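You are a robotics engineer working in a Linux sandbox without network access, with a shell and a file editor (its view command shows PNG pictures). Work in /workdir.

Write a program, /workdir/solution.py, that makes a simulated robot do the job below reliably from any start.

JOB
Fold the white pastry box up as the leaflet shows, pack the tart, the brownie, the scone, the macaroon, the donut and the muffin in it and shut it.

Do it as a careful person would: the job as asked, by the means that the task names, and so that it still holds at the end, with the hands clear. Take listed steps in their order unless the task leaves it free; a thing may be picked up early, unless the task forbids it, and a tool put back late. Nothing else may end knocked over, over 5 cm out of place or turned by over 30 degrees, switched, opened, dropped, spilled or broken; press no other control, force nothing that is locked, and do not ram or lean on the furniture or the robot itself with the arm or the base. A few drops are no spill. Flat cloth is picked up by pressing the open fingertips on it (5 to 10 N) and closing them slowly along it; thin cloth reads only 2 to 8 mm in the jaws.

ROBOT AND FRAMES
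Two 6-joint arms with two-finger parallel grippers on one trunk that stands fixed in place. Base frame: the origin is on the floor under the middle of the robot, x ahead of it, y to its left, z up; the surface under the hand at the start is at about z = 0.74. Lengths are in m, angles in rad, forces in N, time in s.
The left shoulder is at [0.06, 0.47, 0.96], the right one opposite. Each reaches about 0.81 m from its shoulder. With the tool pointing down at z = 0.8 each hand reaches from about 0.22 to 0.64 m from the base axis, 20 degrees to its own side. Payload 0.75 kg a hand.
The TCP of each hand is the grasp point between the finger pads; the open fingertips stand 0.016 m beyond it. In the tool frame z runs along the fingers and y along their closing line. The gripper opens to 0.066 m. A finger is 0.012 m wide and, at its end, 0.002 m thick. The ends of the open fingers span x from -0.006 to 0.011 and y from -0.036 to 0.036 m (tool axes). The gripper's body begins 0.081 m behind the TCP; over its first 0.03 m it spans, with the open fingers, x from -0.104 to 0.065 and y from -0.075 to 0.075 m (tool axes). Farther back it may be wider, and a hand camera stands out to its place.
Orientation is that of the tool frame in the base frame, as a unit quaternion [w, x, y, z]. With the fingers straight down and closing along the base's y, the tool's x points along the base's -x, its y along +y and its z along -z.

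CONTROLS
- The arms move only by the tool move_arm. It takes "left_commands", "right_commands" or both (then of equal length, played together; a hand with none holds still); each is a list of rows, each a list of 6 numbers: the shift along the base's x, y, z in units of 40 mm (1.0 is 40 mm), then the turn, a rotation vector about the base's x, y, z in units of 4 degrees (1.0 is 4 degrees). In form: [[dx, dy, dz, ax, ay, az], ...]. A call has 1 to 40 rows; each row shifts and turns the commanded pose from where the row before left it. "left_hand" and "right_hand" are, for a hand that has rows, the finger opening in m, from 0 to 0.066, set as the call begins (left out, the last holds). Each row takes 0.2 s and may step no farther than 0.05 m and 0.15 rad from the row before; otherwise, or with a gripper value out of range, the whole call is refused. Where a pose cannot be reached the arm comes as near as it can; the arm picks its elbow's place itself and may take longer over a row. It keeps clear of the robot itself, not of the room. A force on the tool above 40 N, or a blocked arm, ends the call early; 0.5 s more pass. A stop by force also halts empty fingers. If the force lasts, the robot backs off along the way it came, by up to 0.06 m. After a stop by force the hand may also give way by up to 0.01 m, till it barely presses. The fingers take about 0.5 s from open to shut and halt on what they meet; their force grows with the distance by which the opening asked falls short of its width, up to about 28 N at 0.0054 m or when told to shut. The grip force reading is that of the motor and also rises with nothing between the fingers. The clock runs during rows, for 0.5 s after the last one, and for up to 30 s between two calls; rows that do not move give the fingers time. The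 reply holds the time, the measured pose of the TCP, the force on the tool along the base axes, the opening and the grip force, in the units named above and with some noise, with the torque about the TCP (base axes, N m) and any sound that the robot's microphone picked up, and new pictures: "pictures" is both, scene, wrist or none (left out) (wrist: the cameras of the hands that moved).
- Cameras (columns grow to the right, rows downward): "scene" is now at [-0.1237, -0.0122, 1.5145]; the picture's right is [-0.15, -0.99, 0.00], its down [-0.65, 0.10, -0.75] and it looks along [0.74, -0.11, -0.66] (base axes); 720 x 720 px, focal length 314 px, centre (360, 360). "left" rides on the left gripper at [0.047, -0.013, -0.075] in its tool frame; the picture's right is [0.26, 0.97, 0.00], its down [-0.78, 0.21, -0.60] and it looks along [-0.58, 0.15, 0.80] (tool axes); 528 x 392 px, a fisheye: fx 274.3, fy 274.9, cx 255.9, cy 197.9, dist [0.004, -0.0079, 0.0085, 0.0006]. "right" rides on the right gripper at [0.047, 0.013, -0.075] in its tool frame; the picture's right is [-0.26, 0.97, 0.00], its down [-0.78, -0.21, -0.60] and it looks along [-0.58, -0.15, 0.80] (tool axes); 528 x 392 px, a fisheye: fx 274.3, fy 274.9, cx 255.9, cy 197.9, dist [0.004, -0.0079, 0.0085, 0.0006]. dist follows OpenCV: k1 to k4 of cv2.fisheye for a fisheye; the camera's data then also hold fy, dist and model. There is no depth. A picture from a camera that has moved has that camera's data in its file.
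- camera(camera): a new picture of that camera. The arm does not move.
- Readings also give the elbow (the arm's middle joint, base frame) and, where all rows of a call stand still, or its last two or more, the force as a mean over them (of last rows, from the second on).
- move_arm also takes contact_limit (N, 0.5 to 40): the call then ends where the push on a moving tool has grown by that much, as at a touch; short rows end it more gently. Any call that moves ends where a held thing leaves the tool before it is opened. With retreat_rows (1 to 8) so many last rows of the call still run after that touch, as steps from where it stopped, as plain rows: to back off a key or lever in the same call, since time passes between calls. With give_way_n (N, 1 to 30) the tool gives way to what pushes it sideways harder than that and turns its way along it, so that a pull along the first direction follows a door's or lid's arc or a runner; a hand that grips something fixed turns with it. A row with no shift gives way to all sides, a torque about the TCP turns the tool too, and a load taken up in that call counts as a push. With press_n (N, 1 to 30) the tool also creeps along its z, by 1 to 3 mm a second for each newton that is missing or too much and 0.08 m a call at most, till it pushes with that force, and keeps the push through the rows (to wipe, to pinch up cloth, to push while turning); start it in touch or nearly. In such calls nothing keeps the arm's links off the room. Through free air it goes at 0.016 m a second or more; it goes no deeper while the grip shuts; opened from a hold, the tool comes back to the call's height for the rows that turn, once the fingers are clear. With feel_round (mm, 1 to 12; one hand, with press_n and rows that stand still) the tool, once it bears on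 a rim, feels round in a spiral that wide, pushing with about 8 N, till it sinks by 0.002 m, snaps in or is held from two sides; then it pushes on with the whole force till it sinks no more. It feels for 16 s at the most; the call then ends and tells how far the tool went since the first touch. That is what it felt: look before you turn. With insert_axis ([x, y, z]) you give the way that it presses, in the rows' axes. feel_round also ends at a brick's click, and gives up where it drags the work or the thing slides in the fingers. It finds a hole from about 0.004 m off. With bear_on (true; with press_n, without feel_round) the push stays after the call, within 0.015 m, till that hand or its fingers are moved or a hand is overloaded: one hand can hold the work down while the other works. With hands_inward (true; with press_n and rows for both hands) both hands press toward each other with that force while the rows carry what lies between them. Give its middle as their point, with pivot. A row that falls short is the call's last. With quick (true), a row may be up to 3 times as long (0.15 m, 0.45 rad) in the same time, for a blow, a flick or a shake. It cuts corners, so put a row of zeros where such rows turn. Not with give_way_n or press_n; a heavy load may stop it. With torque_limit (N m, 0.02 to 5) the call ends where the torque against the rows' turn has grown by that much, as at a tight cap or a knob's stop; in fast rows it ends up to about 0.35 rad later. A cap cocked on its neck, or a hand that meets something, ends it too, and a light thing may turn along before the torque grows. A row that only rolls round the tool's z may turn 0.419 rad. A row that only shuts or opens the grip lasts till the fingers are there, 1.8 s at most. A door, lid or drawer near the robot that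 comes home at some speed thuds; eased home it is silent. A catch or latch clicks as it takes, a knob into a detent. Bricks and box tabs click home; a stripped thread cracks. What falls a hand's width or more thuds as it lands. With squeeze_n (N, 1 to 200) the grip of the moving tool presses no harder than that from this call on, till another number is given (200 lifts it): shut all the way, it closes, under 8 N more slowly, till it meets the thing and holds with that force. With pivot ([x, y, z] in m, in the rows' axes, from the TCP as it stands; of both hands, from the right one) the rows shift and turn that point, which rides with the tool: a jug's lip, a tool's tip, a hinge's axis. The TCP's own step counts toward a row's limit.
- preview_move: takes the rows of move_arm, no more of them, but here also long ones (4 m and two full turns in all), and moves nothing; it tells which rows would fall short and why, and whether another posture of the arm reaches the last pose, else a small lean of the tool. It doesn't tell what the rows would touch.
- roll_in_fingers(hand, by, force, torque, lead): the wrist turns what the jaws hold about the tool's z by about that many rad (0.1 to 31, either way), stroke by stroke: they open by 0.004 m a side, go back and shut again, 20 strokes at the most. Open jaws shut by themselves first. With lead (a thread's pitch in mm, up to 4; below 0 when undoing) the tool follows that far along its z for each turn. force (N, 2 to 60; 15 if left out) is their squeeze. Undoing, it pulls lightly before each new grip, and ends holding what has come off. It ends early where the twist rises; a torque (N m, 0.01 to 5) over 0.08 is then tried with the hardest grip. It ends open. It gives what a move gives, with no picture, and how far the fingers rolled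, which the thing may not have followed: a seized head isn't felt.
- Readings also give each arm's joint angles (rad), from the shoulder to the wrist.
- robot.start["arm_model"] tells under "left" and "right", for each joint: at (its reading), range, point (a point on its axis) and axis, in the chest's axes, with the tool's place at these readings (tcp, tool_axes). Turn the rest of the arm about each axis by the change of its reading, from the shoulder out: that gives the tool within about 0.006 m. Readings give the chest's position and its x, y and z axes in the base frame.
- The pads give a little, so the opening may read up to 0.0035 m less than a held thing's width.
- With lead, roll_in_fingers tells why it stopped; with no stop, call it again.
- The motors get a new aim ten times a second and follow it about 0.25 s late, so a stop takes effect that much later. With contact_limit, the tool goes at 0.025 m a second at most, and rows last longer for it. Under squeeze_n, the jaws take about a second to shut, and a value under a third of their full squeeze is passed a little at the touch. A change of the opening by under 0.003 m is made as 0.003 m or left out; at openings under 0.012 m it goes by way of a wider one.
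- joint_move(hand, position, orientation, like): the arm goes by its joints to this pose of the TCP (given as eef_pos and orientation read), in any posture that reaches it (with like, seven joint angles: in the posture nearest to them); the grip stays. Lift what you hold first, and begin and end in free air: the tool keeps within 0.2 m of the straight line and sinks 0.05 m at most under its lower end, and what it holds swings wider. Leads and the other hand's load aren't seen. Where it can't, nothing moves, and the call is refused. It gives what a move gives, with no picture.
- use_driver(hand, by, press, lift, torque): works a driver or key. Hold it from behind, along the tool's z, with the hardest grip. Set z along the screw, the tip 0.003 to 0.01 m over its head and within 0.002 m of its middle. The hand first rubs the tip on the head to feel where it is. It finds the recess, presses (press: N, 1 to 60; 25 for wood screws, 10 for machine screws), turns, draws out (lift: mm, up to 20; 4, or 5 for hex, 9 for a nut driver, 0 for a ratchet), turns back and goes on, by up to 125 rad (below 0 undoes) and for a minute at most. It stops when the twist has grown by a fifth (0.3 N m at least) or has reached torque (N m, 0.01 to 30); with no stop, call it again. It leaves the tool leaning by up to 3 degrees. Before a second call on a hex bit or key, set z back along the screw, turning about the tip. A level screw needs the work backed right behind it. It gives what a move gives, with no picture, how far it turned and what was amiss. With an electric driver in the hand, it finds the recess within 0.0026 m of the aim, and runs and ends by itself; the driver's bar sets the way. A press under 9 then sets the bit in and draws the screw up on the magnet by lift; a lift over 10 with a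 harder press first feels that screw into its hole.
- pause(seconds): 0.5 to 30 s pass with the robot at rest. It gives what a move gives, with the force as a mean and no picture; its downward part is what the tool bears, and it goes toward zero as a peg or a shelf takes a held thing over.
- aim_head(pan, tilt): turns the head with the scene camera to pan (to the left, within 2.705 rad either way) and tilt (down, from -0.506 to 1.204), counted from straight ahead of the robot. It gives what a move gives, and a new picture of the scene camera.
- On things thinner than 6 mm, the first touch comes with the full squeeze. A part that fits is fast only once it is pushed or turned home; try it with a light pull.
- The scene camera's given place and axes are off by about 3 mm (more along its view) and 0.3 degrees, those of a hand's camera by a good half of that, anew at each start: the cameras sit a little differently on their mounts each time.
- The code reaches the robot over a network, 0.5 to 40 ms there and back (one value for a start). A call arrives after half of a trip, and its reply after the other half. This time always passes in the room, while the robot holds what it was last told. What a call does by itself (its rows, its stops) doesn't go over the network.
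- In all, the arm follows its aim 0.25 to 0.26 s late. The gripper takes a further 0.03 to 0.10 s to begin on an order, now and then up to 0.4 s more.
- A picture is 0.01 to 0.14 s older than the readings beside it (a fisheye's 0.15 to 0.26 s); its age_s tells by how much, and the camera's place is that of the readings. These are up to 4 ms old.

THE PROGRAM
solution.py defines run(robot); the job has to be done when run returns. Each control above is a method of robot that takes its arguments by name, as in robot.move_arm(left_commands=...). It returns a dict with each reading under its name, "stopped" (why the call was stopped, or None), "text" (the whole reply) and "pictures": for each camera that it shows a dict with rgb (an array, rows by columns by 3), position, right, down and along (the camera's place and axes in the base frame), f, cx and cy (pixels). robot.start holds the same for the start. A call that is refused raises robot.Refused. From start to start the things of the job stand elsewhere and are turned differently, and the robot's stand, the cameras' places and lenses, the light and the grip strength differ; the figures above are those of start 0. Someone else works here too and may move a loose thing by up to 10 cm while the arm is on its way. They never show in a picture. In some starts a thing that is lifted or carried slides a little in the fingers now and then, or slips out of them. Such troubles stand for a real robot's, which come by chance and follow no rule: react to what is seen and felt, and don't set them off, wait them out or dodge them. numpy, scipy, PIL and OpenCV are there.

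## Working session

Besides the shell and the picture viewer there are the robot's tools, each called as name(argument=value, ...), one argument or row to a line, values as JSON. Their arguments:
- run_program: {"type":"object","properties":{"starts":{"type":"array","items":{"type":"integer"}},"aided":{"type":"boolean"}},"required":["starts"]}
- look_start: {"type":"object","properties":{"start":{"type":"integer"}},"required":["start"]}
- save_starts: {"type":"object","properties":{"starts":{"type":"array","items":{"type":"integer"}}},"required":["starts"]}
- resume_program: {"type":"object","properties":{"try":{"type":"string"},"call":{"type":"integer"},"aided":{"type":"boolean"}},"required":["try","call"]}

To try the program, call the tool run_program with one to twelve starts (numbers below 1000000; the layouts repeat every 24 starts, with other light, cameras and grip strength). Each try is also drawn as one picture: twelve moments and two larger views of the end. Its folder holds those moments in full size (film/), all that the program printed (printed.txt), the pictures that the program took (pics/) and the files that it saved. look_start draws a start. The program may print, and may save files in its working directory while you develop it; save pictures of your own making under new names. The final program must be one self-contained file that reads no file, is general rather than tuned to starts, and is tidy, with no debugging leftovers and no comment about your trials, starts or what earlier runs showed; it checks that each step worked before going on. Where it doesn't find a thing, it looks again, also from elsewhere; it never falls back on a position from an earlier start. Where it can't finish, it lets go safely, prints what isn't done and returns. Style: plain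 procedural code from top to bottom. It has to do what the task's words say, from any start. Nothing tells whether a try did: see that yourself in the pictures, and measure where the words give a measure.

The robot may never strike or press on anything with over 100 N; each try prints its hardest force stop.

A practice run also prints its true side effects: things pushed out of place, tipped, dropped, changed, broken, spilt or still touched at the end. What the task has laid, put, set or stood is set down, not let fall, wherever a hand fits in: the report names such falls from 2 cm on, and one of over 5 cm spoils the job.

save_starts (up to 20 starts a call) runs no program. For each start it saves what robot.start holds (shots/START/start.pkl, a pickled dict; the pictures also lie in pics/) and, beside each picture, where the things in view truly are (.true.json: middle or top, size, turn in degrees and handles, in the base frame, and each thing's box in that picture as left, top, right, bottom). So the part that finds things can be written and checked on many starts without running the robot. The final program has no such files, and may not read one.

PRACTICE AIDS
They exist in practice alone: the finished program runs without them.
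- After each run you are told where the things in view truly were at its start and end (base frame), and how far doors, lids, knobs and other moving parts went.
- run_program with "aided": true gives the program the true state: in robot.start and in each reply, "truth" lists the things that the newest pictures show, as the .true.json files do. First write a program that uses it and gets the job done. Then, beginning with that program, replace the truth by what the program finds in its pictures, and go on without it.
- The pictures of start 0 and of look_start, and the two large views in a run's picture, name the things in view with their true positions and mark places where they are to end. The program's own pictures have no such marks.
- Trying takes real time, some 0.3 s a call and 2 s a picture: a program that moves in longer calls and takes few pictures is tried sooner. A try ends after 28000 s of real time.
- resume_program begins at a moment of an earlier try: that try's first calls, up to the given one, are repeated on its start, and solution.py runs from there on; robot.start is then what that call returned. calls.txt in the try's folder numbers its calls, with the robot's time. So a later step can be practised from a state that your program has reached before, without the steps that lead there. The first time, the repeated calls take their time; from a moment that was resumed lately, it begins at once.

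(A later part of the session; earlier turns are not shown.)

```bash
cd /workdir; cat dev/p3_room.py dev/p4_move.py
```

```text
# ---------------------------------------------------------------- the table, the leaflet and the pastries

PLATFORM_FRONT, PLATFORM_TOP = 0.172, 0.835
LEAFLET_SLOPE, LEAFLET_HEIGHT = np.radians(70), 0.27
PASTRY_RADIUS, PASTRY_MIDDLE, SQUARE_SIDE = 0.027, 0.015, 0.044


def top_view(view, middle, half_span, cell, height=0.0):
    """The picture laid on a level plane: the cells' places, their log colours, and which of them are seen."""
    x, y = (np.arange(-half, half + cell / 2, cell) for half in half_span)
    places = np.dstack([*np.meshgrid(middle[0] + x, middle[1] + y, indexing='ij'), np.full((len(x), len(y)), TABLE + height)])
    pixels = to_pixels(view, places).astype(np.float32)
    colours = cv2.remap(np.log(view['rgb'] + 12), pixels, None, cv2.INTER_LINEAR, borderMode=cv2.BORDER_REPLICATE)
    seen = (pixels > 2).all(-1) & (pixels < np.array(view['rgb'].shape[1::-1]) - 3).all(-1)
    return places, colours, seen & (unit(places - view['pos']) @ view['axes'][2] > 0.2)


def slopes(image, blur):
    """An image's gradient along its two axes, per cell."""
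    return np.stack(np.gradient(cv2.GaussianBlur(image, (0, 0), blur), axis=(0, 1)), -1)


def grown(mask, cells):
    return cv2.dilate(mask.astype(np.uint8), np.ones((2 * cells + 1,) * 2, np.uint8)) > 0


def strongest_line(places, gradient, angles, cell):
    """The straight edge beside the blank across which the gradient points toward the blank the most.
    Returns its inward normal, its offset and its length."""
    strong = np.linalg.norm(gradient, axis=-1) > 1
    places, gradient, best = places[strong][:, :2], gradient[strong], (None, None, -1.0)
    for angle in angles:
        normal, along = about_z(angle)[:2, :2].T
        votes = np.clip(gradient @ normal - np.abs(gradient @ along) - 1, 0, 1)
        bins = state['x'][BOX[:2]] @ normal - 0.06 - cell * np.arange(200, -1, -1)
        length = np.convolve(np.histogram(places @ normal, bins, weights=votes)[0] * cell, [0.25, 0.5, 0.25], 'same')
        best = max(best, (normal, bins[length.argmax()] + cell / 2, length.max()), key=lambda b: b[2])
    return best


def find_leaflet(places, blue, angles):
    """The foot of the leaflet's stand: its middle, the way it faces and its half width."""
    count, labels, stats, _ = cv2.connectedComponentsWithStats(grown(blue, 1).astype(np.uint8))
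    if count < 2 or stats[1:, 4].max() < 600:
        return None
    points, best = places[blue & (labels == 1 + stats[1:, 4].argmax())][:, :2], (0, None)
    for angle in angles:
        depth = points @ about_z(angle)[:2, 0]
        foot = np.sort(depth)[20]
        best = max(best, ((depth < foot + 0.02).sum(), angle, foot), key=lambda b: b[0])
    across, along = about_z(best[1])[:2, :2].T
    ends = np.percentile(points[points @ across < best[2] + 0.02] @ along, [0.5, 99.5])
    return {'at': best[2] * across + ends.mean() * along, 'facing': -across, 'half': np.diff(ends)[0] / 2 + 0.005}


def thick(mask, cells):
    """The parts of a mask that are more than so many cells thick."""
    return grown(~grown(~mask, cells // 2), cells // 2)


def find_room(view):
    """The table's white right end, its near edge and the leaflet, while the blank still lies flat."""
    cell = 0.004
    places, colours, seen = top_view(view, (0.625, 0.0), (0.4, 0.8), cell)
    grey, tint = colours.mean(-1), cv2.GaussianBlur(colours[..., 2] - colours[..., 0], (0, 0), 1.0)
    flat = in_box(places)[..., :2]
    card = np.any([inside_outline(panel[3], flat) for panel in PANELS.values()], 0)
    dark = grey < np.percentile(grey[card & seen], 80) - 1.0
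    blue = thick(seen & ~dark & (tint > np.median(tint[card & seen & ~dark]) + 0.1), 2)
    usable = (seen & ~grown(card | blue | thick(dark, 6), 3))[..., None]
    end = strongest_line(places, -slopes(tint, 0.8) * usable / 0.025, np.radians(np.arange(20, 160, 0.5)), cell)
    ahead = np.arctan2(end[0][1], end[0][0]) - np.pi / 2
    near = strongest_line(places, slopes(grey, 0.8) * usable / 0.08, ahead + np.radians(np.arange(-3, 3.1, 0.5)), cell)
    state['edges'] = [line[:2] for line in (end, near) if line[2] > 0.12]
    state['leaflet'] = find_leaflet(places, blue, ahead + np.radians(np.arange(-35, 36, 1.0)))
    return near, end


def within_table(places):
    """How far places lie inside the table's known edges and in front of the platform."""
    return np.min([places[..., 0] - PLATFORM_FRONT] + [places[..., :2] @ normal - offset for normal, offset in state['edges']], 0)


def gap_to_leaflet(places):
    leaflet = state['leaflet']
    if leaflet is None:
        return np.ones(places.shape[:-1])
    flat, height = places[..., :2] - leaflet['at'], places[..., 2] - TABLE
    before = flat @ leaflet['facing'] * np.sin(LEAFLET_SLOPE) + height * np.cos(LEAFLET_SLOPE)
    beside = np.abs(flat @ [leaflet['facing'][1], -leaflet['facing'][0]]) - leaflet['half']
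    gaps = np.stack([before, beside, height - LEAFLET_HEIGHT])
    return np.linalg.norm(np.maximum(gaps, 0), axis=0) + np.minimum(gaps.max(0), 0)


def pastry_outlines(step):
    """Outlines as seen from above: points, their normals' angles, and the turn of the square ones."""
    around = np.radians(np.arange(0, 360, 10.0))
    ring = np.column_stack([np.cos(around), np.sin(around)])
    outlines = [(radius * ring, around, None) for radius in np.arange(0.019, 0.028, step)]
    for angle in np.arange(0, np.pi / 2 - 0.01, 50 * step):
        normals = angle + np.repeat(np.arange(4), 9) * np.pi / 2
        points = [about_z(n)[:2, :2] @ [SQUARE_SIDE / 2, t * SQUARE_SIDE] for n, t in zip(normals, np.tile(np.linspace(-0.42, 0.42, 9), 4))]
        outlines.append((np.array(points), normals, angle))
    return outlines


def match_pastries(view, middle, half_span, cell, contrast):
    """How well a pastry's outline fits round each place of a level window, and the turn of a square one (else nan)."""
    pad = int(0.06 / cell)
    places, colours, seen = top_view(view, middle, np.add(half_span, pad * cell), cell, PASTRY_MIDDLE)
    gradient, edges = slopes(colours, 0.8), []
    for angle in np.radians(np.arange(0, 180, 10.0)):
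        across, along = (np.linalg.norm(gradient @ way, axis=-1) for way in about_z(angle)[:2, :2].T.astype(np.float32))
        strength = np.maximum(across - along, 0) * seen
        edges.append(strength / (strength + contrast))
    away = np.subtract(middle[:2], view['pos'][:2]) / (view['pos'][2] - TABLE - PASTRY_MIDDLE)
    rows, columns = np.subtract(seen.shape, 2 * pad)
    best, turned = np.zeros((rows, columns), np.float32), np.full((rows, columns), np.nan)
    for points, normals, angle in pastry_outlines(cell):
        side = np.sign(np.cos(normals) * away[0] + np.sin(normals) * away[1])[:, None]
        for tall in (0.008, 0.016, 0.024) if angle is None else (0.021,):
            cells = np.clip(np.round((points + side * away * tall / 2) / cell).astype(int), -pad, pad) + pad
            met = [edges[k][i:i + rows, j:j + columns] for (i, j), k in zip(cells, np.round(np.degrees(normals) / 10).astype(int) % 18)]
            score = sum(np.sqrt(one * opposite) for one, opposite in zip(met[:18], met[18:])) / 18
            turned[score > best] = np.nan if angle is None else angle
            best = np.maximum(best, score)
    return places[pad:-pad, pad:-pad], best, turned


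def behind_leaflet(view, places):
    """Whether the leaflet hides places from the camera."""
    steps = np.linspace(0, 0.3, 12)[:, None, None, None]
    return (gap_to_leaflet(places + steps * (view['pos'] - places)) < 0.02).any(0)


def spot_pastries(view, count):
    """The likeliest places of pastries on the table, the best first."""
    places, score, turned = match_pastries(view, (0.49, -0.08), (0.27, 0.42), 0.003, 0.03)
    frames = panel_frames(state['x'][BOX], state['x'][CREASES])
    hidden = hidden_by_box(view, frames, places.reshape(-1, 3), 0.0).reshape(score.shape)
    score[np.isfinite(turned)] -= 0.12
    score[(within_table(places) < 0) | behind_leaflet(view, places) | grown(hidden, 5)] = 0
    found = []
    for _ in range(count):
        best = np.unravel_index(score.argmax(), score.shape)
        found.append({'at': places[best].copy(), 'turn': turned[best], 'score': score[best]})
        score[np.linalg.norm(places - places[best], axis=-1) < 0.042] = 0
    return found
# ---------------------------------------------------------------- moving the arms
# The joints sag and stick. Each command is therefore led by the sag, and by the friction band
# in the direction of travel; both are trimmed from what free moves really did.

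SAG = np.array([0.0, 0.0038, 0.0017, 0.0, 0.02, 0.0])
BAND_FIXED = np.array([0.0025, 0.004, 0.007, 0.0025, 0.0025, 0.0025])
BAND_PER_LOAD = np.array([0.0, 0.002, 0.0, 0.0, 0.0, 0.0])
STIFFNESS = np.array([150.0, 265.0, 230.0, 50.0, 130.0, 20.0])
TIP = np.array([0.004, 0.0, 0.016])
OPEN = 0.066


def start_arms(robot):
    state['robot'], state['reply'], state['arm'], state['clicks'] = robot, robot.start, {}, 0
    for hand in HANDS:
        state['arm'][hand] = {'q': read_joints(robot.start, hand), 'opening': OPEN, 'holds': None, 'trim': np.zeros((6, 2)),
                              'doubt': np.tile(np.diag([0.004 ** 2, 0.002 ** 2]), (6, 1, 1))}
        state['arm'][hand]['doubt'][1, 1, 1] = 0.004 ** 2
        forget_aim(hand)


def forget_aim(hand):
    """After a stop the robot holds each arm where it is; the command is then known only roughly."""
    arm = state['arm'][hand]
    arm['aim'] = forward(hand, arm['q'] - 0.85 * SAG * gravity_torque(hand, arm['q']))
    arm['goal'], arm['push'], arm['exact'] = pose_now(hand), np.zeros(6), False
    arm['trim'][:, 0] = 0
    arm['doubt'][:, 0, 0] += 0.006 ** 2


def fix_aim(hand):
    """Give a hand in free air its present command anew, so that this is known exactly."""
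    arm = state['arm'][hand]
    x, y, z, w = Rotation.from_matrix(arm['aim'][1]).as_quat()
    take_reply(state['robot'].joint_move(hand=hand, position=arm['aim'][0].tolist(), orientation=[w, x, y, z],
                                         like=list(state['reply'][hand + '_joint angles'])))
    arm['goal'], arm['exact'] = pose_now(hand), True
    arm['trim'][:, 0] = 0
    arm['doubt'][:, 0, :] = arm['doubt'][:, :, 0] = 0
    arm['doubt'][:, 0, 0] = 0.004 ** 2


def pose_now(hand):
    return true_pose(hand, state['arm'][hand]['q'])


def tip_now(hand, point=TIP):
    tcp, tool = pose_now(hand)
    return tcp + tool @ point


def tool_axes(heading, toward=None, lean=0.0):
    """Fingers down with the camera facing `heading` (rad), then tipped by `lean` degrees toward a direction."""
    tool = about_z(heading) @ np.diag([-1.0, 1.0, -1.0])
    return tool if not lean else turn(np.cross(toward, UP), lean) @ tool


def tip_pose(place, tool, point=TIP):
    """The pose that puts a point of the tool at a place."""
    return np.asarray(place) - tool @ point, tool


def fill_in(start, poses, step, degrees):
    rows = []
    for tcp, tool in poses:
        swing = rotvec(tool @ start[1].T)
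        tip0, tip1 = start[0] + start[1] @ TIP, tcp + tool @ TIP
        n = max(1, int(np.ceil(max(np.linalg.norm(tip1 - tip0) / step, np.degrees(np.linalg.norm(swing)) / degrees) - 1e-6)))
        for k in range(1, n + 1):
            rows.append(tip_pose(tip0 + (tip1 - tip0) * k / n, from_rotvec(swing * k / n) @ start[1]))
        start = (tcp, tool)
    return rows


def pressing(force, point=TIP, way=-UP):
    """A push of so many newtons along a direction, given at a point of the tool."""
    return np.r_[force * np.asarray(way, float), point]


def push_torque(hand, q, push):
    lever = forward(hand, q)[1] @ push[3:]
    return jacobian(hand, q).T @ np.r_[push[:3], np.cross(lever, push[:3])]


def sag_and_band(hand, q, torque=0.0):
    load, trim = gravity_torque(hand, q), state['arm'][hand]['trim']
    band = BAND_FIXED + BAND_PER_LOAD * np.abs(load - torque) + trim[:, 1]
    return trim[:, 0] - SAG * load + torque / STIFFNESS, np.maximum(band, 0.001)


def plan_rows(hand, poses, push):
    """Rows that make the arm pass through the poses while its push changes to `push`;
    and for each row its joints, travel sides and aim."""
    arm = state['arm'][hand]
    q, aim = arm['q'], arm['aim']
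    lead, band = sag_and_band(hand, q, push_torque(hand, q, arm['push']))
    side = np.clip((inverse(hand, *aim, q) - q - lead) / band, -1, 1)
    plan = []
    for k, (tcp, tool) in enumerate(poses):
        wanted = joints_for(hand, tcp, tool, q)
        side = np.clip(side + (wanted - q) / (0.004 if push[:3].any() else 0.0015), -1, 1)
        q = wanted
        share = min(1.0, (k + 1) / min(3, len(poses)))
        lead, band = sag_and_band(hand, q, share * push_torque(hand, q, push) + (1 - share) * push_torque(hand, q, arm['push']))
        target = forward(hand, q + lead + side * band)
        shift, swing = target[0] - aim[0], rotvec(target[1] @ aim[1].T)
        scale = min(1.0, 0.048 / max(np.linalg.norm(shift), 1e-9), 0.145 / max(np.linalg.norm(swing), 1e-9))
        row = np.round(np.r_[shift / 0.04, np.degrees(swing) / 4] * scale, 3)
        aim = (aim[0] + row[:3] * 0.04, from_rotvec(np.radians(row[3:] * 4)) @ aim[1])
        plan.append((row.tolist(), q, side, aim))
    return plan


def learn_friction(hand, wanted, side):
    arm = state['arm'][hand]
    for j in np.flatnonzero(np.abs(side) > 0.9):
        h = np.array([1.0, side[j]])
        gain = arm['doubt'][j] @ h / (h @ arm['doubt'][j] @ h + 0.004 ** 2)
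        arm['trim'][j] += gain * np.clip(wanted[j] - arm['q'][j], -0.03, 0.03)
        arm['doubt'][j] -= np.outer(gain, h @ arm['doubt'][j])


def take_reply(reply):
    state['reply'] = reply
    state['clicks'] += reply['text'].count('click')
    for hand in HANDS:
        if hand + '_eef_pos' in reply:
            state['arm'][hand]['q'] = read_joints(reply, hand)
    return reply


def move(paths, grip=None, push=None, step=0.022, degrees=5.0, touching=(), wait=0, look=False, **options):
    """Take the hands in `paths` through their poses. `push` holds what hands press with, `touching`
    names others that may bear on something."""
    push = {hand: (push or {}).get(hand, np.zeros(6)) for hand in paths}
    poses = {hand: fill_in(state['arm'][hand]['goal'], path, step, degrees) for hand, path in paths.items()}
    count = max(len(p) for p in poses.values()) + wait + (1 if look else 0)
    poses = {hand: p + p[-1:] * (count - len(p)) for hand, p in poses.items()}
    plans = {hand: plan_rows(hand, p, push[hand]) for hand, p in poses.items()}
    for hand, opening in (grip or {}).items():
        options[hand + '_hand'] = state['arm'][hand]['opening'] = opening
    for first in range(0, count, 40):
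        last = min(first + 40, count)
        rows = {hand + '_commands': [entry[0] for entry in plan[first:last]] for hand, plan in plans.items()}
        reply = take_reply(state['robot'].move_arm(pictures='wrist' if look and last == count else 'none', **rows, **options))
        for hand, plan in plans.items():
            arm = state['arm'][hand]
            arm['aim'], arm['goal'], arm['push'] = plan[last - 1][3], poses[hand][last - 1], push[hand]
            arm['doubt'][:, 0, 0] += 0.0007 ** 2 + 0.003 ** 2 * min(1.0, np.abs(plan[last - 1][1] - plan[first][1])[:3].sum())
        if reply['stopped']:
            take_stop(paths)
            rest = {hand: p[min(range(first, last), key=lambda k: distance_to(hand, p[k])):] for hand, p in poses.items()}
            return move(rest, None, push, step, degrees, touching, 0, look, **options)
        if 'out of reach' in reply['text']:
            for hand in paths:
                forget_aim(hand)
            raise Mishap('a pose was out of reach')
    for hand, plan in plans.items():
        if hand not in touching and not push[hand][:3].any():
            learn_friction(hand, *plan[-1][1:3])


def distance_to(hand, pose):
    tcp, tool = pose_now(hand)
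    return np.linalg.norm(tcp - pose[0]) + 0.05 * np.linalg.norm(tool - pose[1])


def take_stop(moved):
    """Card that leaves the jaws stops the robot and does no harm: a hand that held the box down presses again.
    Any other stop is a mishap."""
    before = {hand: dict(state['arm'][hand]) for hand in HANDS}
    for hand in HANDS:
        forget_aim(hand)
    if 'left the tool' not in state['reply']['stopped']:
        raise Mishap(state['reply']['stopped'])
    for hand in HANDS:
        if hand not in moved and before[hand]['push'][:3].any():
            move({hand: [before[hand]['goal']]}, push={hand: before[hand]['push']}, step=0.004, wait=2)


def shift_aim(hand, shifts, **options):
    """Plain rows: the command shifts by these vectors, with nothing added for sag or friction."""
    rows = [np.round(np.r_[np.asarray(shift) / 0.04, 0, 0, 0], 3).tolist() for shift in shifts]
    arm = state['arm'][hand]
    reply = take_reply(state['robot'].move_arm(**{hand + '_commands': rows}, **options))
    arm['aim'], arm['goal'] = (arm['aim'][0] + np.sum(rows, 0)[:3] * 0.04, arm['aim'][1]), pose_now(hand)
    arm['opening'] = options.get(hand + '_hand', arm['opening'])
    if reply['stopped']:
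        take_stop([hand])


def set_jaws(hand, opening, squeeze=200, rows=3):
    shift_aim(hand, np.zeros((rows, 3)), squeeze_n=squeeze, **{hand + '_hand': opening})


def jaws(hand):
    return state['reply'][hand + '_grip_width'], state['reply'][hand + '_finger_force']


def is_pressing(hand):
    return bool(state['arm'][hand]['push'][:3].any())


def snapshot(camera):
    reply = dict(state['reply'], **state['robot'].camera(camera=camera))
    return make_view(take_reply(reply), camera)


def box_point(x, y, z=0.0):
    """A place given in the box frame, z from the table."""
    box = state['x'][BOX]
    return about_z(box[2]) @ [x, y, z] + [box[0], box[1], TABLE]


def box_way(x, y, z=0.0):
    return about_z(state['x'][BOX[2]]) @ np.array([x, y, z], float)


def in_box(place):
    box = state['x'][BOX]
    return (np.asarray(place) - [box[0], box[1], TABLE]) @ about_z(box[2])


def box_heading(degrees):
    return state['x'][BOX[2]] + np.radians(degrees)
```

```bash
cd /workdir; cat dev/p5_plan.py dev/p6_hold.py
```

```text
# ---------------------------------------------------------------- reach and clearance

REST = {'left': (0.27, 0.43, 1.03), 'right': (0.27, -0.43, 1.03)}


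def posture(hand, tcp, tool):
    """For many poses at once: the wrist's reach, the waist's and the shoulder's angle, and the forearm's axes as rows."""
    w = tcp - WRIST_TO_TCP * tool[..., 2] - SHOULDER[hand]
    reach, waist = np.linalg.norm(w, axis=-1), np.arctan2(w[..., 1], w[..., 0])
    slope, crook = np.arctan2(np.hypot(w[..., 0], w[..., 1]), w[..., 2]), np.arccos(np.minimum(reach / 0.605, 1))
    c, s, up, out = np.cos(waist), np.sin(waist), np.cos(slope + crook), np.sin(slope + crook)
    axes = np.stack([up * c, up * s, -out, -s, c, 0 * s, out * c, out * s, up], -1)
    return reach, waist, slope - crook - ELBOW_BEND, axes.reshape(*reach.shape, 3, 3)


def strain(hand, tcp, tool):
    """How near poses are to the arm's limits: 0 is easy, over 1 is not to be used."""
    reach, waist, shoulder, forearm = posture(hand, tcp, tool)
    m = forearm @ tool
    roll, bend = np.arctan2(m[..., 1, 2], m[..., 0, 2]), np.arccos(np.clip(m[..., 2, 2], -1, 1))
    spin = np.arctan2(m[..., 2, 1], -m[..., 2, 0])
    terms = [(reach - 0.52) / 0.072, (0.24 - reach) / 0.08, (0.6 - bend) / 0.35, (bend - 1.75) / 0.3,
             (np.abs(roll) - 1.9) / 0.8, (np.abs(spin) - 2.2) / 0.65, (np.abs(waist) - 1.7) / 0.5, (shoulder - 0.93) / 0.2]
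    return np.maximum(np.max(terms, 0), 0)


def arm_balls(hand, tcp, tool, opening):
    """Centres and radii of balls that cover the fingers (the first eight, from the tips up), the hand and the forearm."""
    balls = [(x, s * (opening / 2 + y), z, r) for x, y, z, r in
             ((0.003, 0.003, 0.006, 0.007), (0.001, 0.007, -0.009, 0.012), (-0.001, 0.011, -0.03, 0.017),
              (-0.003, 0.016, -0.058, 0.027)) for s in (1, -1)]
    balls += [(0.0, y, -0.097, 0.025) for y in (-0.058, -0.029, 0.0, 0.029, 0.058)]
    balls += [(-0.05, 0.0, -0.115, 0.028), (-0.08, 0.0, -0.108, 0.031), (0.04, 0.0, -0.097, 0.026)]
    balls = np.array(balls + [(0.0, 0.0, z, 0.042) for z in (-0.135, -0.17, -WRIST_TO_TCP)])
    centres = tcp[..., None, :] + balls[:, :3] @ np.swapaxes(tool, -1, -2)
    forearm = centres[..., -1:, :] - np.linspace(0.06, FOREARM, 5)[:, None] * posture(hand, tcp, tool)[3][..., 2:, :]
    return np.concatenate([centres, forearm], -2), np.r_[balls[:, 3], np.full(5, 0.045)]


def stacked(poses):
    return np.array([pose[0] for pose in poses]), np.array([pose[1] for pose in poses])


def swept_balls(hand, poses, opening):
    centres, radii = arm_balls(hand, *stacked(poses), opening)
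    return centres.reshape(-1, 3), np.tile(radii, len(poses))


def standing_arm(hand):
    return arm_balls(hand, *state['arm'][hand]['goal'], state['arm'][hand]['opening'])


def gaps_to_each(balls, things):
    """The clearance of sets of balls from each of some other balls."""
    squares = (balls[0] ** 2).sum(-1)[..., None] + (things[0] ** 2).sum(-1) - 2 * balls[0] @ things[0].T
    return (np.sqrt(np.maximum(squares, 0)) - balls[1][:, None] - things[1]).min(-2)


def gap_between(balls, things):
    return gaps_to_each(balls, things).min(-1, initial=1.0)


def gap_to_room(balls):
    """Clearance of a hand's body from the table, and of the whole arm from the platform and the leaflet."""
    centres, radii = balls
    table = (centres[..., 6:, 2] - radii[6:] - TABLE).min(-1)
    platform = np.linalg.norm(np.maximum(centres[..., [0, 2]] - [PLATFORM_FRONT, PLATFORM_TOP], 0), axis=-1)
    return np.minimum(table, (np.minimum(platform, gap_to_leaflet(centres) - 0.006) - radii).min(-1))


def card_points():
    """Points on the edges of all the panels and on the face of the lid, as the box stands now."""
    frames = panel_frames(state['x'][BOX], state['x'][CREASES])
    face = np.array([(x, y, 0.0) for x in (-0.06, -0.02, 0.02, 0.06) for y in (0.2, 0.24, 0.28, 0.32)])
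    return np.vstack([place_marks(frames, np.arange(0, len(MARKS['panel']), 3)), face @ frames['lid'][0].T + frames['lid'][1]])


def standing_card():
    points = card_points()
    points = points[points[:, 2] > TABLE + 0.02]
    return points, np.zeros(len(points))


def pastry_balls(places):
    centres = np.reshape(places, (-1, 3)) * [1, 1, 0] + (TABLE + 0.006) * UP
    return centres, np.full(len(centres), PASTRY_RADIUS)


def loose_pastries():
    return pastry_balls([pastry['at'] for pastry in state['loose']])


def packed_pastries():
    return pastry_balls([box_point(*slot) for slot in state['packed']])


def joined(*sets):
    return np.vstack([balls[0] for balls in sets]), np.concatenate([balls[1] for balls in sets])


# ---------------------------------------------------------------- needs
# A need lists the ways in which a hand could do a step: for each option a few telling poses,
# kept in the box frame so that they can be judged for other places of the box too.

def need(hand, options, poses_of, dislike, opening=OPEN, keep_off=None):
    options = list(options)
    tcp, tool = stacked([stacked(poses_of(*option)) for option in options])
    crowding = np.zeros(len(options))
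    if keep_off is not None:
        crowding = (0.016 - gap_between(arm_balls(hand, tcp, tool, opening), keep_off).min(1)) / 0.016
    return {'hand': hand, 'options': options, 'tcp': in_box(tcp), 'tool': about_z(-state['x'][BOX[2]]) @ tool,
            'dislike': np.array([dislike(*option) for option in options]), 'crowding': crowding, 'opening': opening}


def need_poses(wanted, box):
    spin = about_z(box[2])
    return wanted['tcp'] @ spin.T + [box[0], box[1], TABLE], spin @ wanted['tool']


def troubles(wanted, box, avoid=None):
    """For each option how near it comes to the limits (over 1 is too near), and which pastries are in its way."""
    tcp, tool = need_poses(wanted, box)
    balls = arm_balls(wanted['hand'], tcp, tool, wanted['opening'])
    tips = balls[0][..., :2, :]
    overhang = np.where(tips[..., 2] < TABLE + 0.014, (0.022 - within_table(tips)) / 0.012, 0).max(-1)
    terms = [strain(wanted['hand'], tcp, tool), (0.025 - gap_to_room(balls)) / 0.02, overhang]
    if avoid is not None:
        terms.append((0.05 - gap_between(balls, avoid)) / 0.035)
    return np.maximum(np.max(terms, (0, 2)), wanted['crowding']), gaps_to_each(balls, loose_pastries()).min(1) < 0.008


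def cost_of(trouble, limit):
    return np.minimum(trouble, 2.0) ** 2 + 6 * (trouble > limit)


def weigh(wanted, box, avoid=None, limit=1.0):
    """The best option's number, cost and trouble, and the pastries in its way."""
    trouble, blocked = troubles(wanted, box, avoid)
    cost = cost_of(trouble, limit) + wanted['dislike']
    best = (cost + blocked.sum(1)).argmin()
    return best, cost[best], trouble[best], blocked[best]


def choose(wanted, avoid=None):
    """The best option as the box lies now, or None if none will do."""
    best, _, trouble, blocked = weigh(wanted, state['x'][BOX], avoid)
    return wanted['options'][best] if trouble <= 1 and not blocked.any() else None


# ---------------------------------------------------------------- ways through free air

def raised(pose, height):
    """The pose lifted till the lowest part of the hand is at least `height` over the table."""
    centres, radii = arm_balls('left', *pose, OPEN)
    lowest = min((centres[:19, 2] - radii[:19]).min(), (pose[0] + pose[1] @ TIP)[2])
    return pose[0] + UP * max(0.0, TABLE + height - lowest), pose[1]


def route(hand, pose, height, retreat):
    """Poses that lead up, across by the joints over all that stands in the way, and to just over the given pose.
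    On the way across, the waist swings outward by `retreat`."""
    start = raised(state['arm'][hand]['goal'], height)
    first, last = inverse(hand, *start, state['arm'][hand]['q']), inverse(hand, *raised(pose, height))
    count = int((np.abs(last - first).max() + 2 * retreat) / 0.1) + 1
    outward = np.array([retreat if hand == 'left' else -retreat, 0, 0, 0, 0, 0])
    steps = [first + (last - first) * t + outward * min(1, 4 * t, 4 - 4 * t) for t in np.linspace(0, 1, count + 1)]
    tcp, tool = stacked([raised(forward(hand, q), height) for q in steps])
    lifts = np.arange(0, 0.25, 0.015)
    balls = arm_balls(hand, tcp[:, None] + lifts[:, None] * UP, np.repeat(tool[:, None], len(lifts), 1), OPEN)
    gaps = np.minimum(gap_to_room(balls), gap_between(balls, standing_card()))
    lift = np.pad(lifts[np.minimum(gaps, 0.018).argmax(1)], 1)
    return list(zip(tcp + np.max([lift[:-2], lift[1:-1], lift[2:]], 0)[:, None] * UP, tool))


def rest_pose(hand):
    return np.array(REST[hand]), tool_axes(0.0)


def is_idle(hand):
    return not is_pressing(hand) and not state['arm'][hand]['holds']


def travel(hand, pose, height=0.07, **options):
    """Take a hand through free air to a pose, by a way that keeps clear of the other arm."""
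    if not state['arm'][hand]['exact']:
        move({hand: [raised(state['arm'][hand]['goal'], height)]})
        fix_aim(hand)
    avoid, best = standing_arm(other(hand)), (-np.inf, None)
    for retreat, extra in ((0, 0), (0.2, 0), (0, 0.08), (0.4, 0), (0.4, 0.08), (0.7, 0.08)):
        poses = route(hand, pose, height + extra, retreat)
        gaps = gap_between(arm_balls(hand, *stacked(poses), OPEN), avoid)
        best = max(best, (gaps.min(), poses), key=lambda b: b[0])
        if gaps.min() >= min(0.04, gaps[0], gaps[-1]):
            break
    move({hand: best[1] + [pose]}, step=0.04, degrees=8.0, **options)


def rest(hand):
    if is_pressing(hand):
        lift_off(hand)
    if np.linalg.norm(state['arm'][hand]['goal'][0] - REST[hand]) > 0.02:
        travel(hand, rest_pose(hand))


def make_way(hand, pose):
    """Send the other hand to its rest if it has nothing to do and stands near this pose."""
    if is_idle(other(hand)) and gap_between(arm_balls(hand, *pose, OPEN), standing_arm(other(hand))) < 0.15:
        rest(other(hand))


def lift_off(hand, height=0.03):
    tcp, tool = state['arm'][hand]['goal']
    move({hand: [(tcp + 0.004 * UP, tool)]}, step=0.002, touching=(hand,))
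    move({hand: [(tcp + height * UP, tool)]})


def draw_back(hand, distance, **options):
    tcp, tool = state['arm'][hand]['goal']
    move({hand: [(tcp - distance * tool[:, 2], tool)]}, step=0.012, **options)


# ---------------------------------------------------------------- keeping the box in sight

def set_creases(degrees, spread=0.07):
    for name, angle in degrees.items():
        reset([CREASE[name]], np.radians(angle), spread)


def crease_angle(name):
    return np.degrees(state['x'][CREASE[name]])


def look_over(moved=0.01):
    """Fit the box to a new picture of the scene camera, searching widely if it is not where it was."""
    view = snapshot('scene')
    loosen(BOX, [moved, moved, 4 * moved])
    count, share = fit_view(view, (8, 5, 3, 2, 2))
    if share < 0.7:
        near = view['fit']
        loosen(BOX, [0.1, 0.1, 0.4])
        found, wide = fit_view(view, (5, 3, 2, 2), search_box(view))
        view['fit'] = view['fit'] if wide > share + 0.1 and found > count else near
    accept(view)
    return view


def look_close(hand):
    """Fit the box to the picture that came with the hand's last move, after a look from above."""
    view, before = make_view(state['reply'], hand), state['x'][BOX].copy()
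    look_over()
    loosen(BOX, [0.004, 0.004, 0.016])
    count, share = fit_view(view, (16, 10, 6, 4, 3, 2))
    if count >= 15 and share > 0.4:
        accept(view)
    if np.abs((state['x'][BOX] - before) / [0.025, 0.025, 0.2]).max() > 1:
        raise Mishap('the box has been moved')


def approach(hand, pose, opening, **options):
    """Travel to a pose beside the work and look from there."""
    make_way(hand, pose)
    travel(hand, pose, grip={hand: opening}, squeeze_n=200, look=True, **options)
    look_close(hand)


def family(name):
    """A panel and all that hang on it."""
    return [name] + [n for child in PANELS if PANELS[child][0] == name for n in family(child)]


def judge(hand, candidates):
    """Which of some sets of crease angles the hand's last picture bears out; returns its number."""
    view, best = make_view(state['reply'], hand), (-np.inf, None, None)
    mine = np.isin(MARKS['panel'], [panel for name in candidates[0] for panel in family(name)])
    look_over()
    loosen(BOX, [0.004, 0.004, 0.016])
    for number, degrees in enumerate(candidates):
        set_creases(degrees, 0.1)
        count = fit_view(view, (12, 8, 5, 3, 2))[0]
        best = max(best, (count + 2 * (view['met'] & mine).sum() - (view['wanted'] & mine).sum(), number, view['fit']),
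                   key=lambda b: b[0])
    accept({'fit': best[2]})
    return best[1]


# ---------------------------------------------------------------- holding and sliding the box

FRONT_HOLDS = [(x, -0.182) for x in (0, 0.03, -0.03, 0.06, -0.06)]
FLOOR_HOLDS = [(x, y) for y in (0.02, 0.045, 0.07) for x in (0, 0.025, -0.025)]
DRAG_HOLDS = [(0, y) for y in (0, 0.03, -0.03, 0.06, -0.06)]


def lowest_corner(tool, y):
    """The corner of a fingertip that meets a level surface first."""
    slope = np.clip(-tool[2, 0] / 0.05, -1, 1)
    return np.array([0.004 + 0.005 * slope, y, 0.016])


def outward_heading(hand, place):
    return np.arctan2(place[1] - SHOULDER[hand][1], place[0] - SHOULDER[hand][0])


def hold_pose(place, heading, lean):
    """Both open fingertips stand on a place, given in the box frame."""
    tool = tool_axes(box_heading(heading), about_z(box_heading(heading))[:, 0], lean)
    return tip_pose(box_point(*place), tool, lowest_corner(tool, 0.0))


def hold_need(hand, places, poses_of=lambda pose: [pose]):
    def dislike(place, heading, lean):
        swing = wrap(box_heading(heading) - outward_heading(hand, box_point(*place)))
        return 0.03 * places.index(place) + 0.3 * swing ** 2 + ((lean - 38) / 70) ** 2

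    headings = range(-135, 16, 15) if hand == 'left' else range(0, 121, 15)
    return need(hand, product(places, headings, (5, 15, 24, 32, 39, 46)), lambda *o: poses_of(hold_pose(*o)), dislike,
                OPEN, joined(standing_card(), packed_pastries()))


def hold(hand, pose, force=18):
    make_way(hand, pose)
    travel(hand, (pose[0] + 0.012 * UP, pose[1]), grip={hand: OPEN}, squeeze_n=200)
    move({hand: [pose]}, push={hand: pressing(force, lowest_corner(pose[1], 0.0))}, step=0.004, wait=1)


def hold_for(worker, poses, opening, places):
    """Have the other hand hold the box down at one of the places, clear of the worker's poses."""
    hand, avoid = other(worker), swept_balls(worker, poses, opening)
    if is_pressing(hand):
        if state['held at'] in places and gap_between(standing_arm(hand), avoid) > 0.025:
            return
        lift_off(hand)
    wanted = hold_need(hand, places)
    best, _, trouble, _ = weigh(wanted, state['x'][BOX], avoid)
    if trouble > 1.2:
        raise Mishap('the other hand finds no place to hold the box')
    pose, state['held at'] = hold_pose(*wanted['options'][best]), wanted['options'][best][0]
    if is_pressing(worker):
        lift_off(worker)
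    if gap_between(arm_balls(hand, *raised(pose, 0.06), OPEN), standing_arm(worker)) < 0.03:
        rest(worker)
    hold(hand, pose)


def carried_along(pose, change):
    """Where a pose goes when the box shifts and turns by `change`."""
    middle, swing = box_point(0, 0), about_z(change[2])
    return swing @ (pose[0] - middle) + middle + [change[0], change[1], 0], swing @ pose[1]


def drag_box(target):
    """Slide the box to a new pose under two fingertips, leg by leg."""
    for _ in range(5):
        change = np.r_[target[:2] - state['x'][BOX[:2]], wrap(target[2] - state['x'][BOX[2]])]
        if np.abs(change / [0.007, 0.009, 0.035]).max() < 1:
            return
        change *= min(1.0, 0.6 / max(abs(change[2]), 1e-6))
        for hand in HANDS:
            option = choose(hold_need(hand, DRAG_HOLDS, lambda pose: [pose, carried_along(pose, change)]))
            if option is not None:
                break
        else:
            raise Mishap('no hand can slide the box')
        pose = hold_pose(*option)
        poses = [carried_along(pose, share * change) for share in np.linspace(0.1, 1, 10)]
        rest(other(hand))
        hold(hand, pose, 10)
        move({hand: poses}, push={hand: pressing(10, lowest_corner(pose[1], 0.0), 0.3 * unit(poses[-1][0] - pose[0]) - UP)},
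             step=0.01, degrees=3)
        state['x'][BOX] += change
        lift_off(hand, 0.07)
        look_over()


# ---------------------------------------------------------------- making room for a step

def moved_points(points, boxes):
    """Points given in the box frame, for each of many poses of the box."""
    c, s = np.cos(boxes[..., 2:]), np.sin(boxes[..., 2:])
    x, y = boxes[..., :1] + c * points[:, 0] - s * points[:, 1], boxes[..., 1:2] + s * points[:, 0] + c * points[:, 1]
    return np.stack([x, y, 0 * x + points[:, 2] + TABLE], -1)


def box_clearance(boxes, lifts_lid):
    """How well the box keeps on the table and off the leaflet and the platform at these poses; under 0 will not do."""
    card = in_box(card_points())[::2]
    placed = moved_points(card, boxes)
    floor = moved_points(np.array([(*corner, 0.0) for corner in PANELS['floor'][3]]), boxes)
    platform = np.where(lifts_lid | (card[:, 2] > 0.02), placed[..., 0] - PLATFORM_FRONT - 0.008, 1.0)
    return np.minimum(within_table(floor).min(-1) - 0.004, np.minimum(gap_to_leaflet(placed) - 0.014, platform).min(-1))


def lies_on_card(place):
    frames = panel_frames(state['x'][BOX], state['x'][CREASES])
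    return hidden_by_box({'pos': place - 0.1 * UP}, frames, place[None], 0.0)[0]


def swept_pastries(paths):
    """Which loose pastries the card would push on each of these paths, or bears already."""
    card = in_box(card_points())
    card, centres = card[card[:, 2] < 0.04][::2], loose_pastries()[0]
    gaps = np.zeros(paths.shape[:2] + (len(centres),))
    for k in range(paths.shape[1]):
        gaps[:, k] = np.linalg.norm(moved_points(card, paths[:, k])[:, :, None, :2] - centres[:, :2], axis=-1).min(1) - PASTRY_RADIUS
    pushed = (gaps[:, 1:-1].min(1) < np.minimum(0.004, gaps[:, 0] - 0.003)) | (gaps[:, -1] < 0.008)
    return pushed | np.array([lies_on_card(centre) for centre in centres], bool)


def best_place(needs, lifts_lid):
    """The way to the pose of the box that suits these needs best, and the pastries that are in the way there."""
    now = state['x'][BOX].copy()
    grid = np.meshgrid(np.arange(0.28, 0.53, 0.0125), np.arange(-0.02, 0.33, 0.02), np.radians(np.arange(-12, 49, 5)))
    boxes = np.vstack([now, np.stack(grid, -1).reshape(-1, 3)])
    boxes = boxes[box_clearance(boxes, lifts_lid) >= 0]
    paths = now + np.linspace(0, 1, 6)[:, None] * (boxes - now)[:, None]
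    paths = paths[box_clearance(paths[:, 1:-1], False).min(1) > min(0.0, box_clearance(now, False)) - 0.012]
    if not len(paths):
        raise Mishap('there is no room for the box')
    swept, way = swept_pastries(paths), np.linalg.norm((paths[:, -1] - now) * [1, 1, 0.1], axis=1)
    toll = 0.4 * (way > 0) + 1.5 * way
    bound = toll + 1.2 * swept.sum(1)
    for wanted in needs:
        for k, box in enumerate(paths[:, -1]):
            if bound[k] < 18:
                trouble = np.maximum(strain(wanted['hand'], *need_poses(wanted, box)).max(1), wanted['crowding'])
                bound[k] += (cost_of(trouble, 0.88) + wanted['dislike']).min()
    best = (np.inf, None, None)
    for k in np.argsort(bound):
        if bound[k] >= best[0]:
            break
        weighed = [weigh(wanted, paths[k, -1], limit=0.88) for wanted in needs]
        blocked = np.any([swept[k]] + [entry[3] for entry in weighed], 0)
        best = min(best, (toll[k] + 1.2 * blocked.sum() + sum(entry[1] for entry in weighed), k, blocked), key=lambda b: b[0])
    return paths[best[1]], best[2]


def make_room(needs, lifts_lid=False):
    """Slide the box to where the hands can meet these needs; pastries in the way are set aside first."""
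    let_go()
    for _ in range(9):
        find_pastries()
        path, blocked = best_place(needs, lifts_lid)
        if not blocked.any():
            return drag_box(path[-1])
        zone = [moved_points(in_box(card_points())[::2], path).reshape(-1, 3)]
        for wanted in needs:
            tcp, tool = (part[weigh(wanted, path[-1], limit=0.88)[0]] for part in need_poses(wanted, path[-1]))
            zone.append(arm_balls(wanted['hand'], tcp, tool, wanted['opening'])[0].reshape(-1, 3))
        zone = np.vstack(zone)
        set_aside([pastry for pastry, in_way in zip(state['loose'], blocked) if in_way], zone[zone[:, 2] < TABLE + 0.06])
    raise Mishap('pastries stay in the way')


def settle(*needs, lifts_lid=False):
    """The best option for the first need; room is made first if one of the needs cannot be met as things lie."""
    if any(choose(wanted) is None for wanted in needs) or box_clearance(state['x'][BOX], lifts_lid) < -0.008:
        make_room(needs, lifts_lid)
    option = choose(needs[0])
    if option is None:
        raise Mishap('the hands cannot reach the work')
    return option
```

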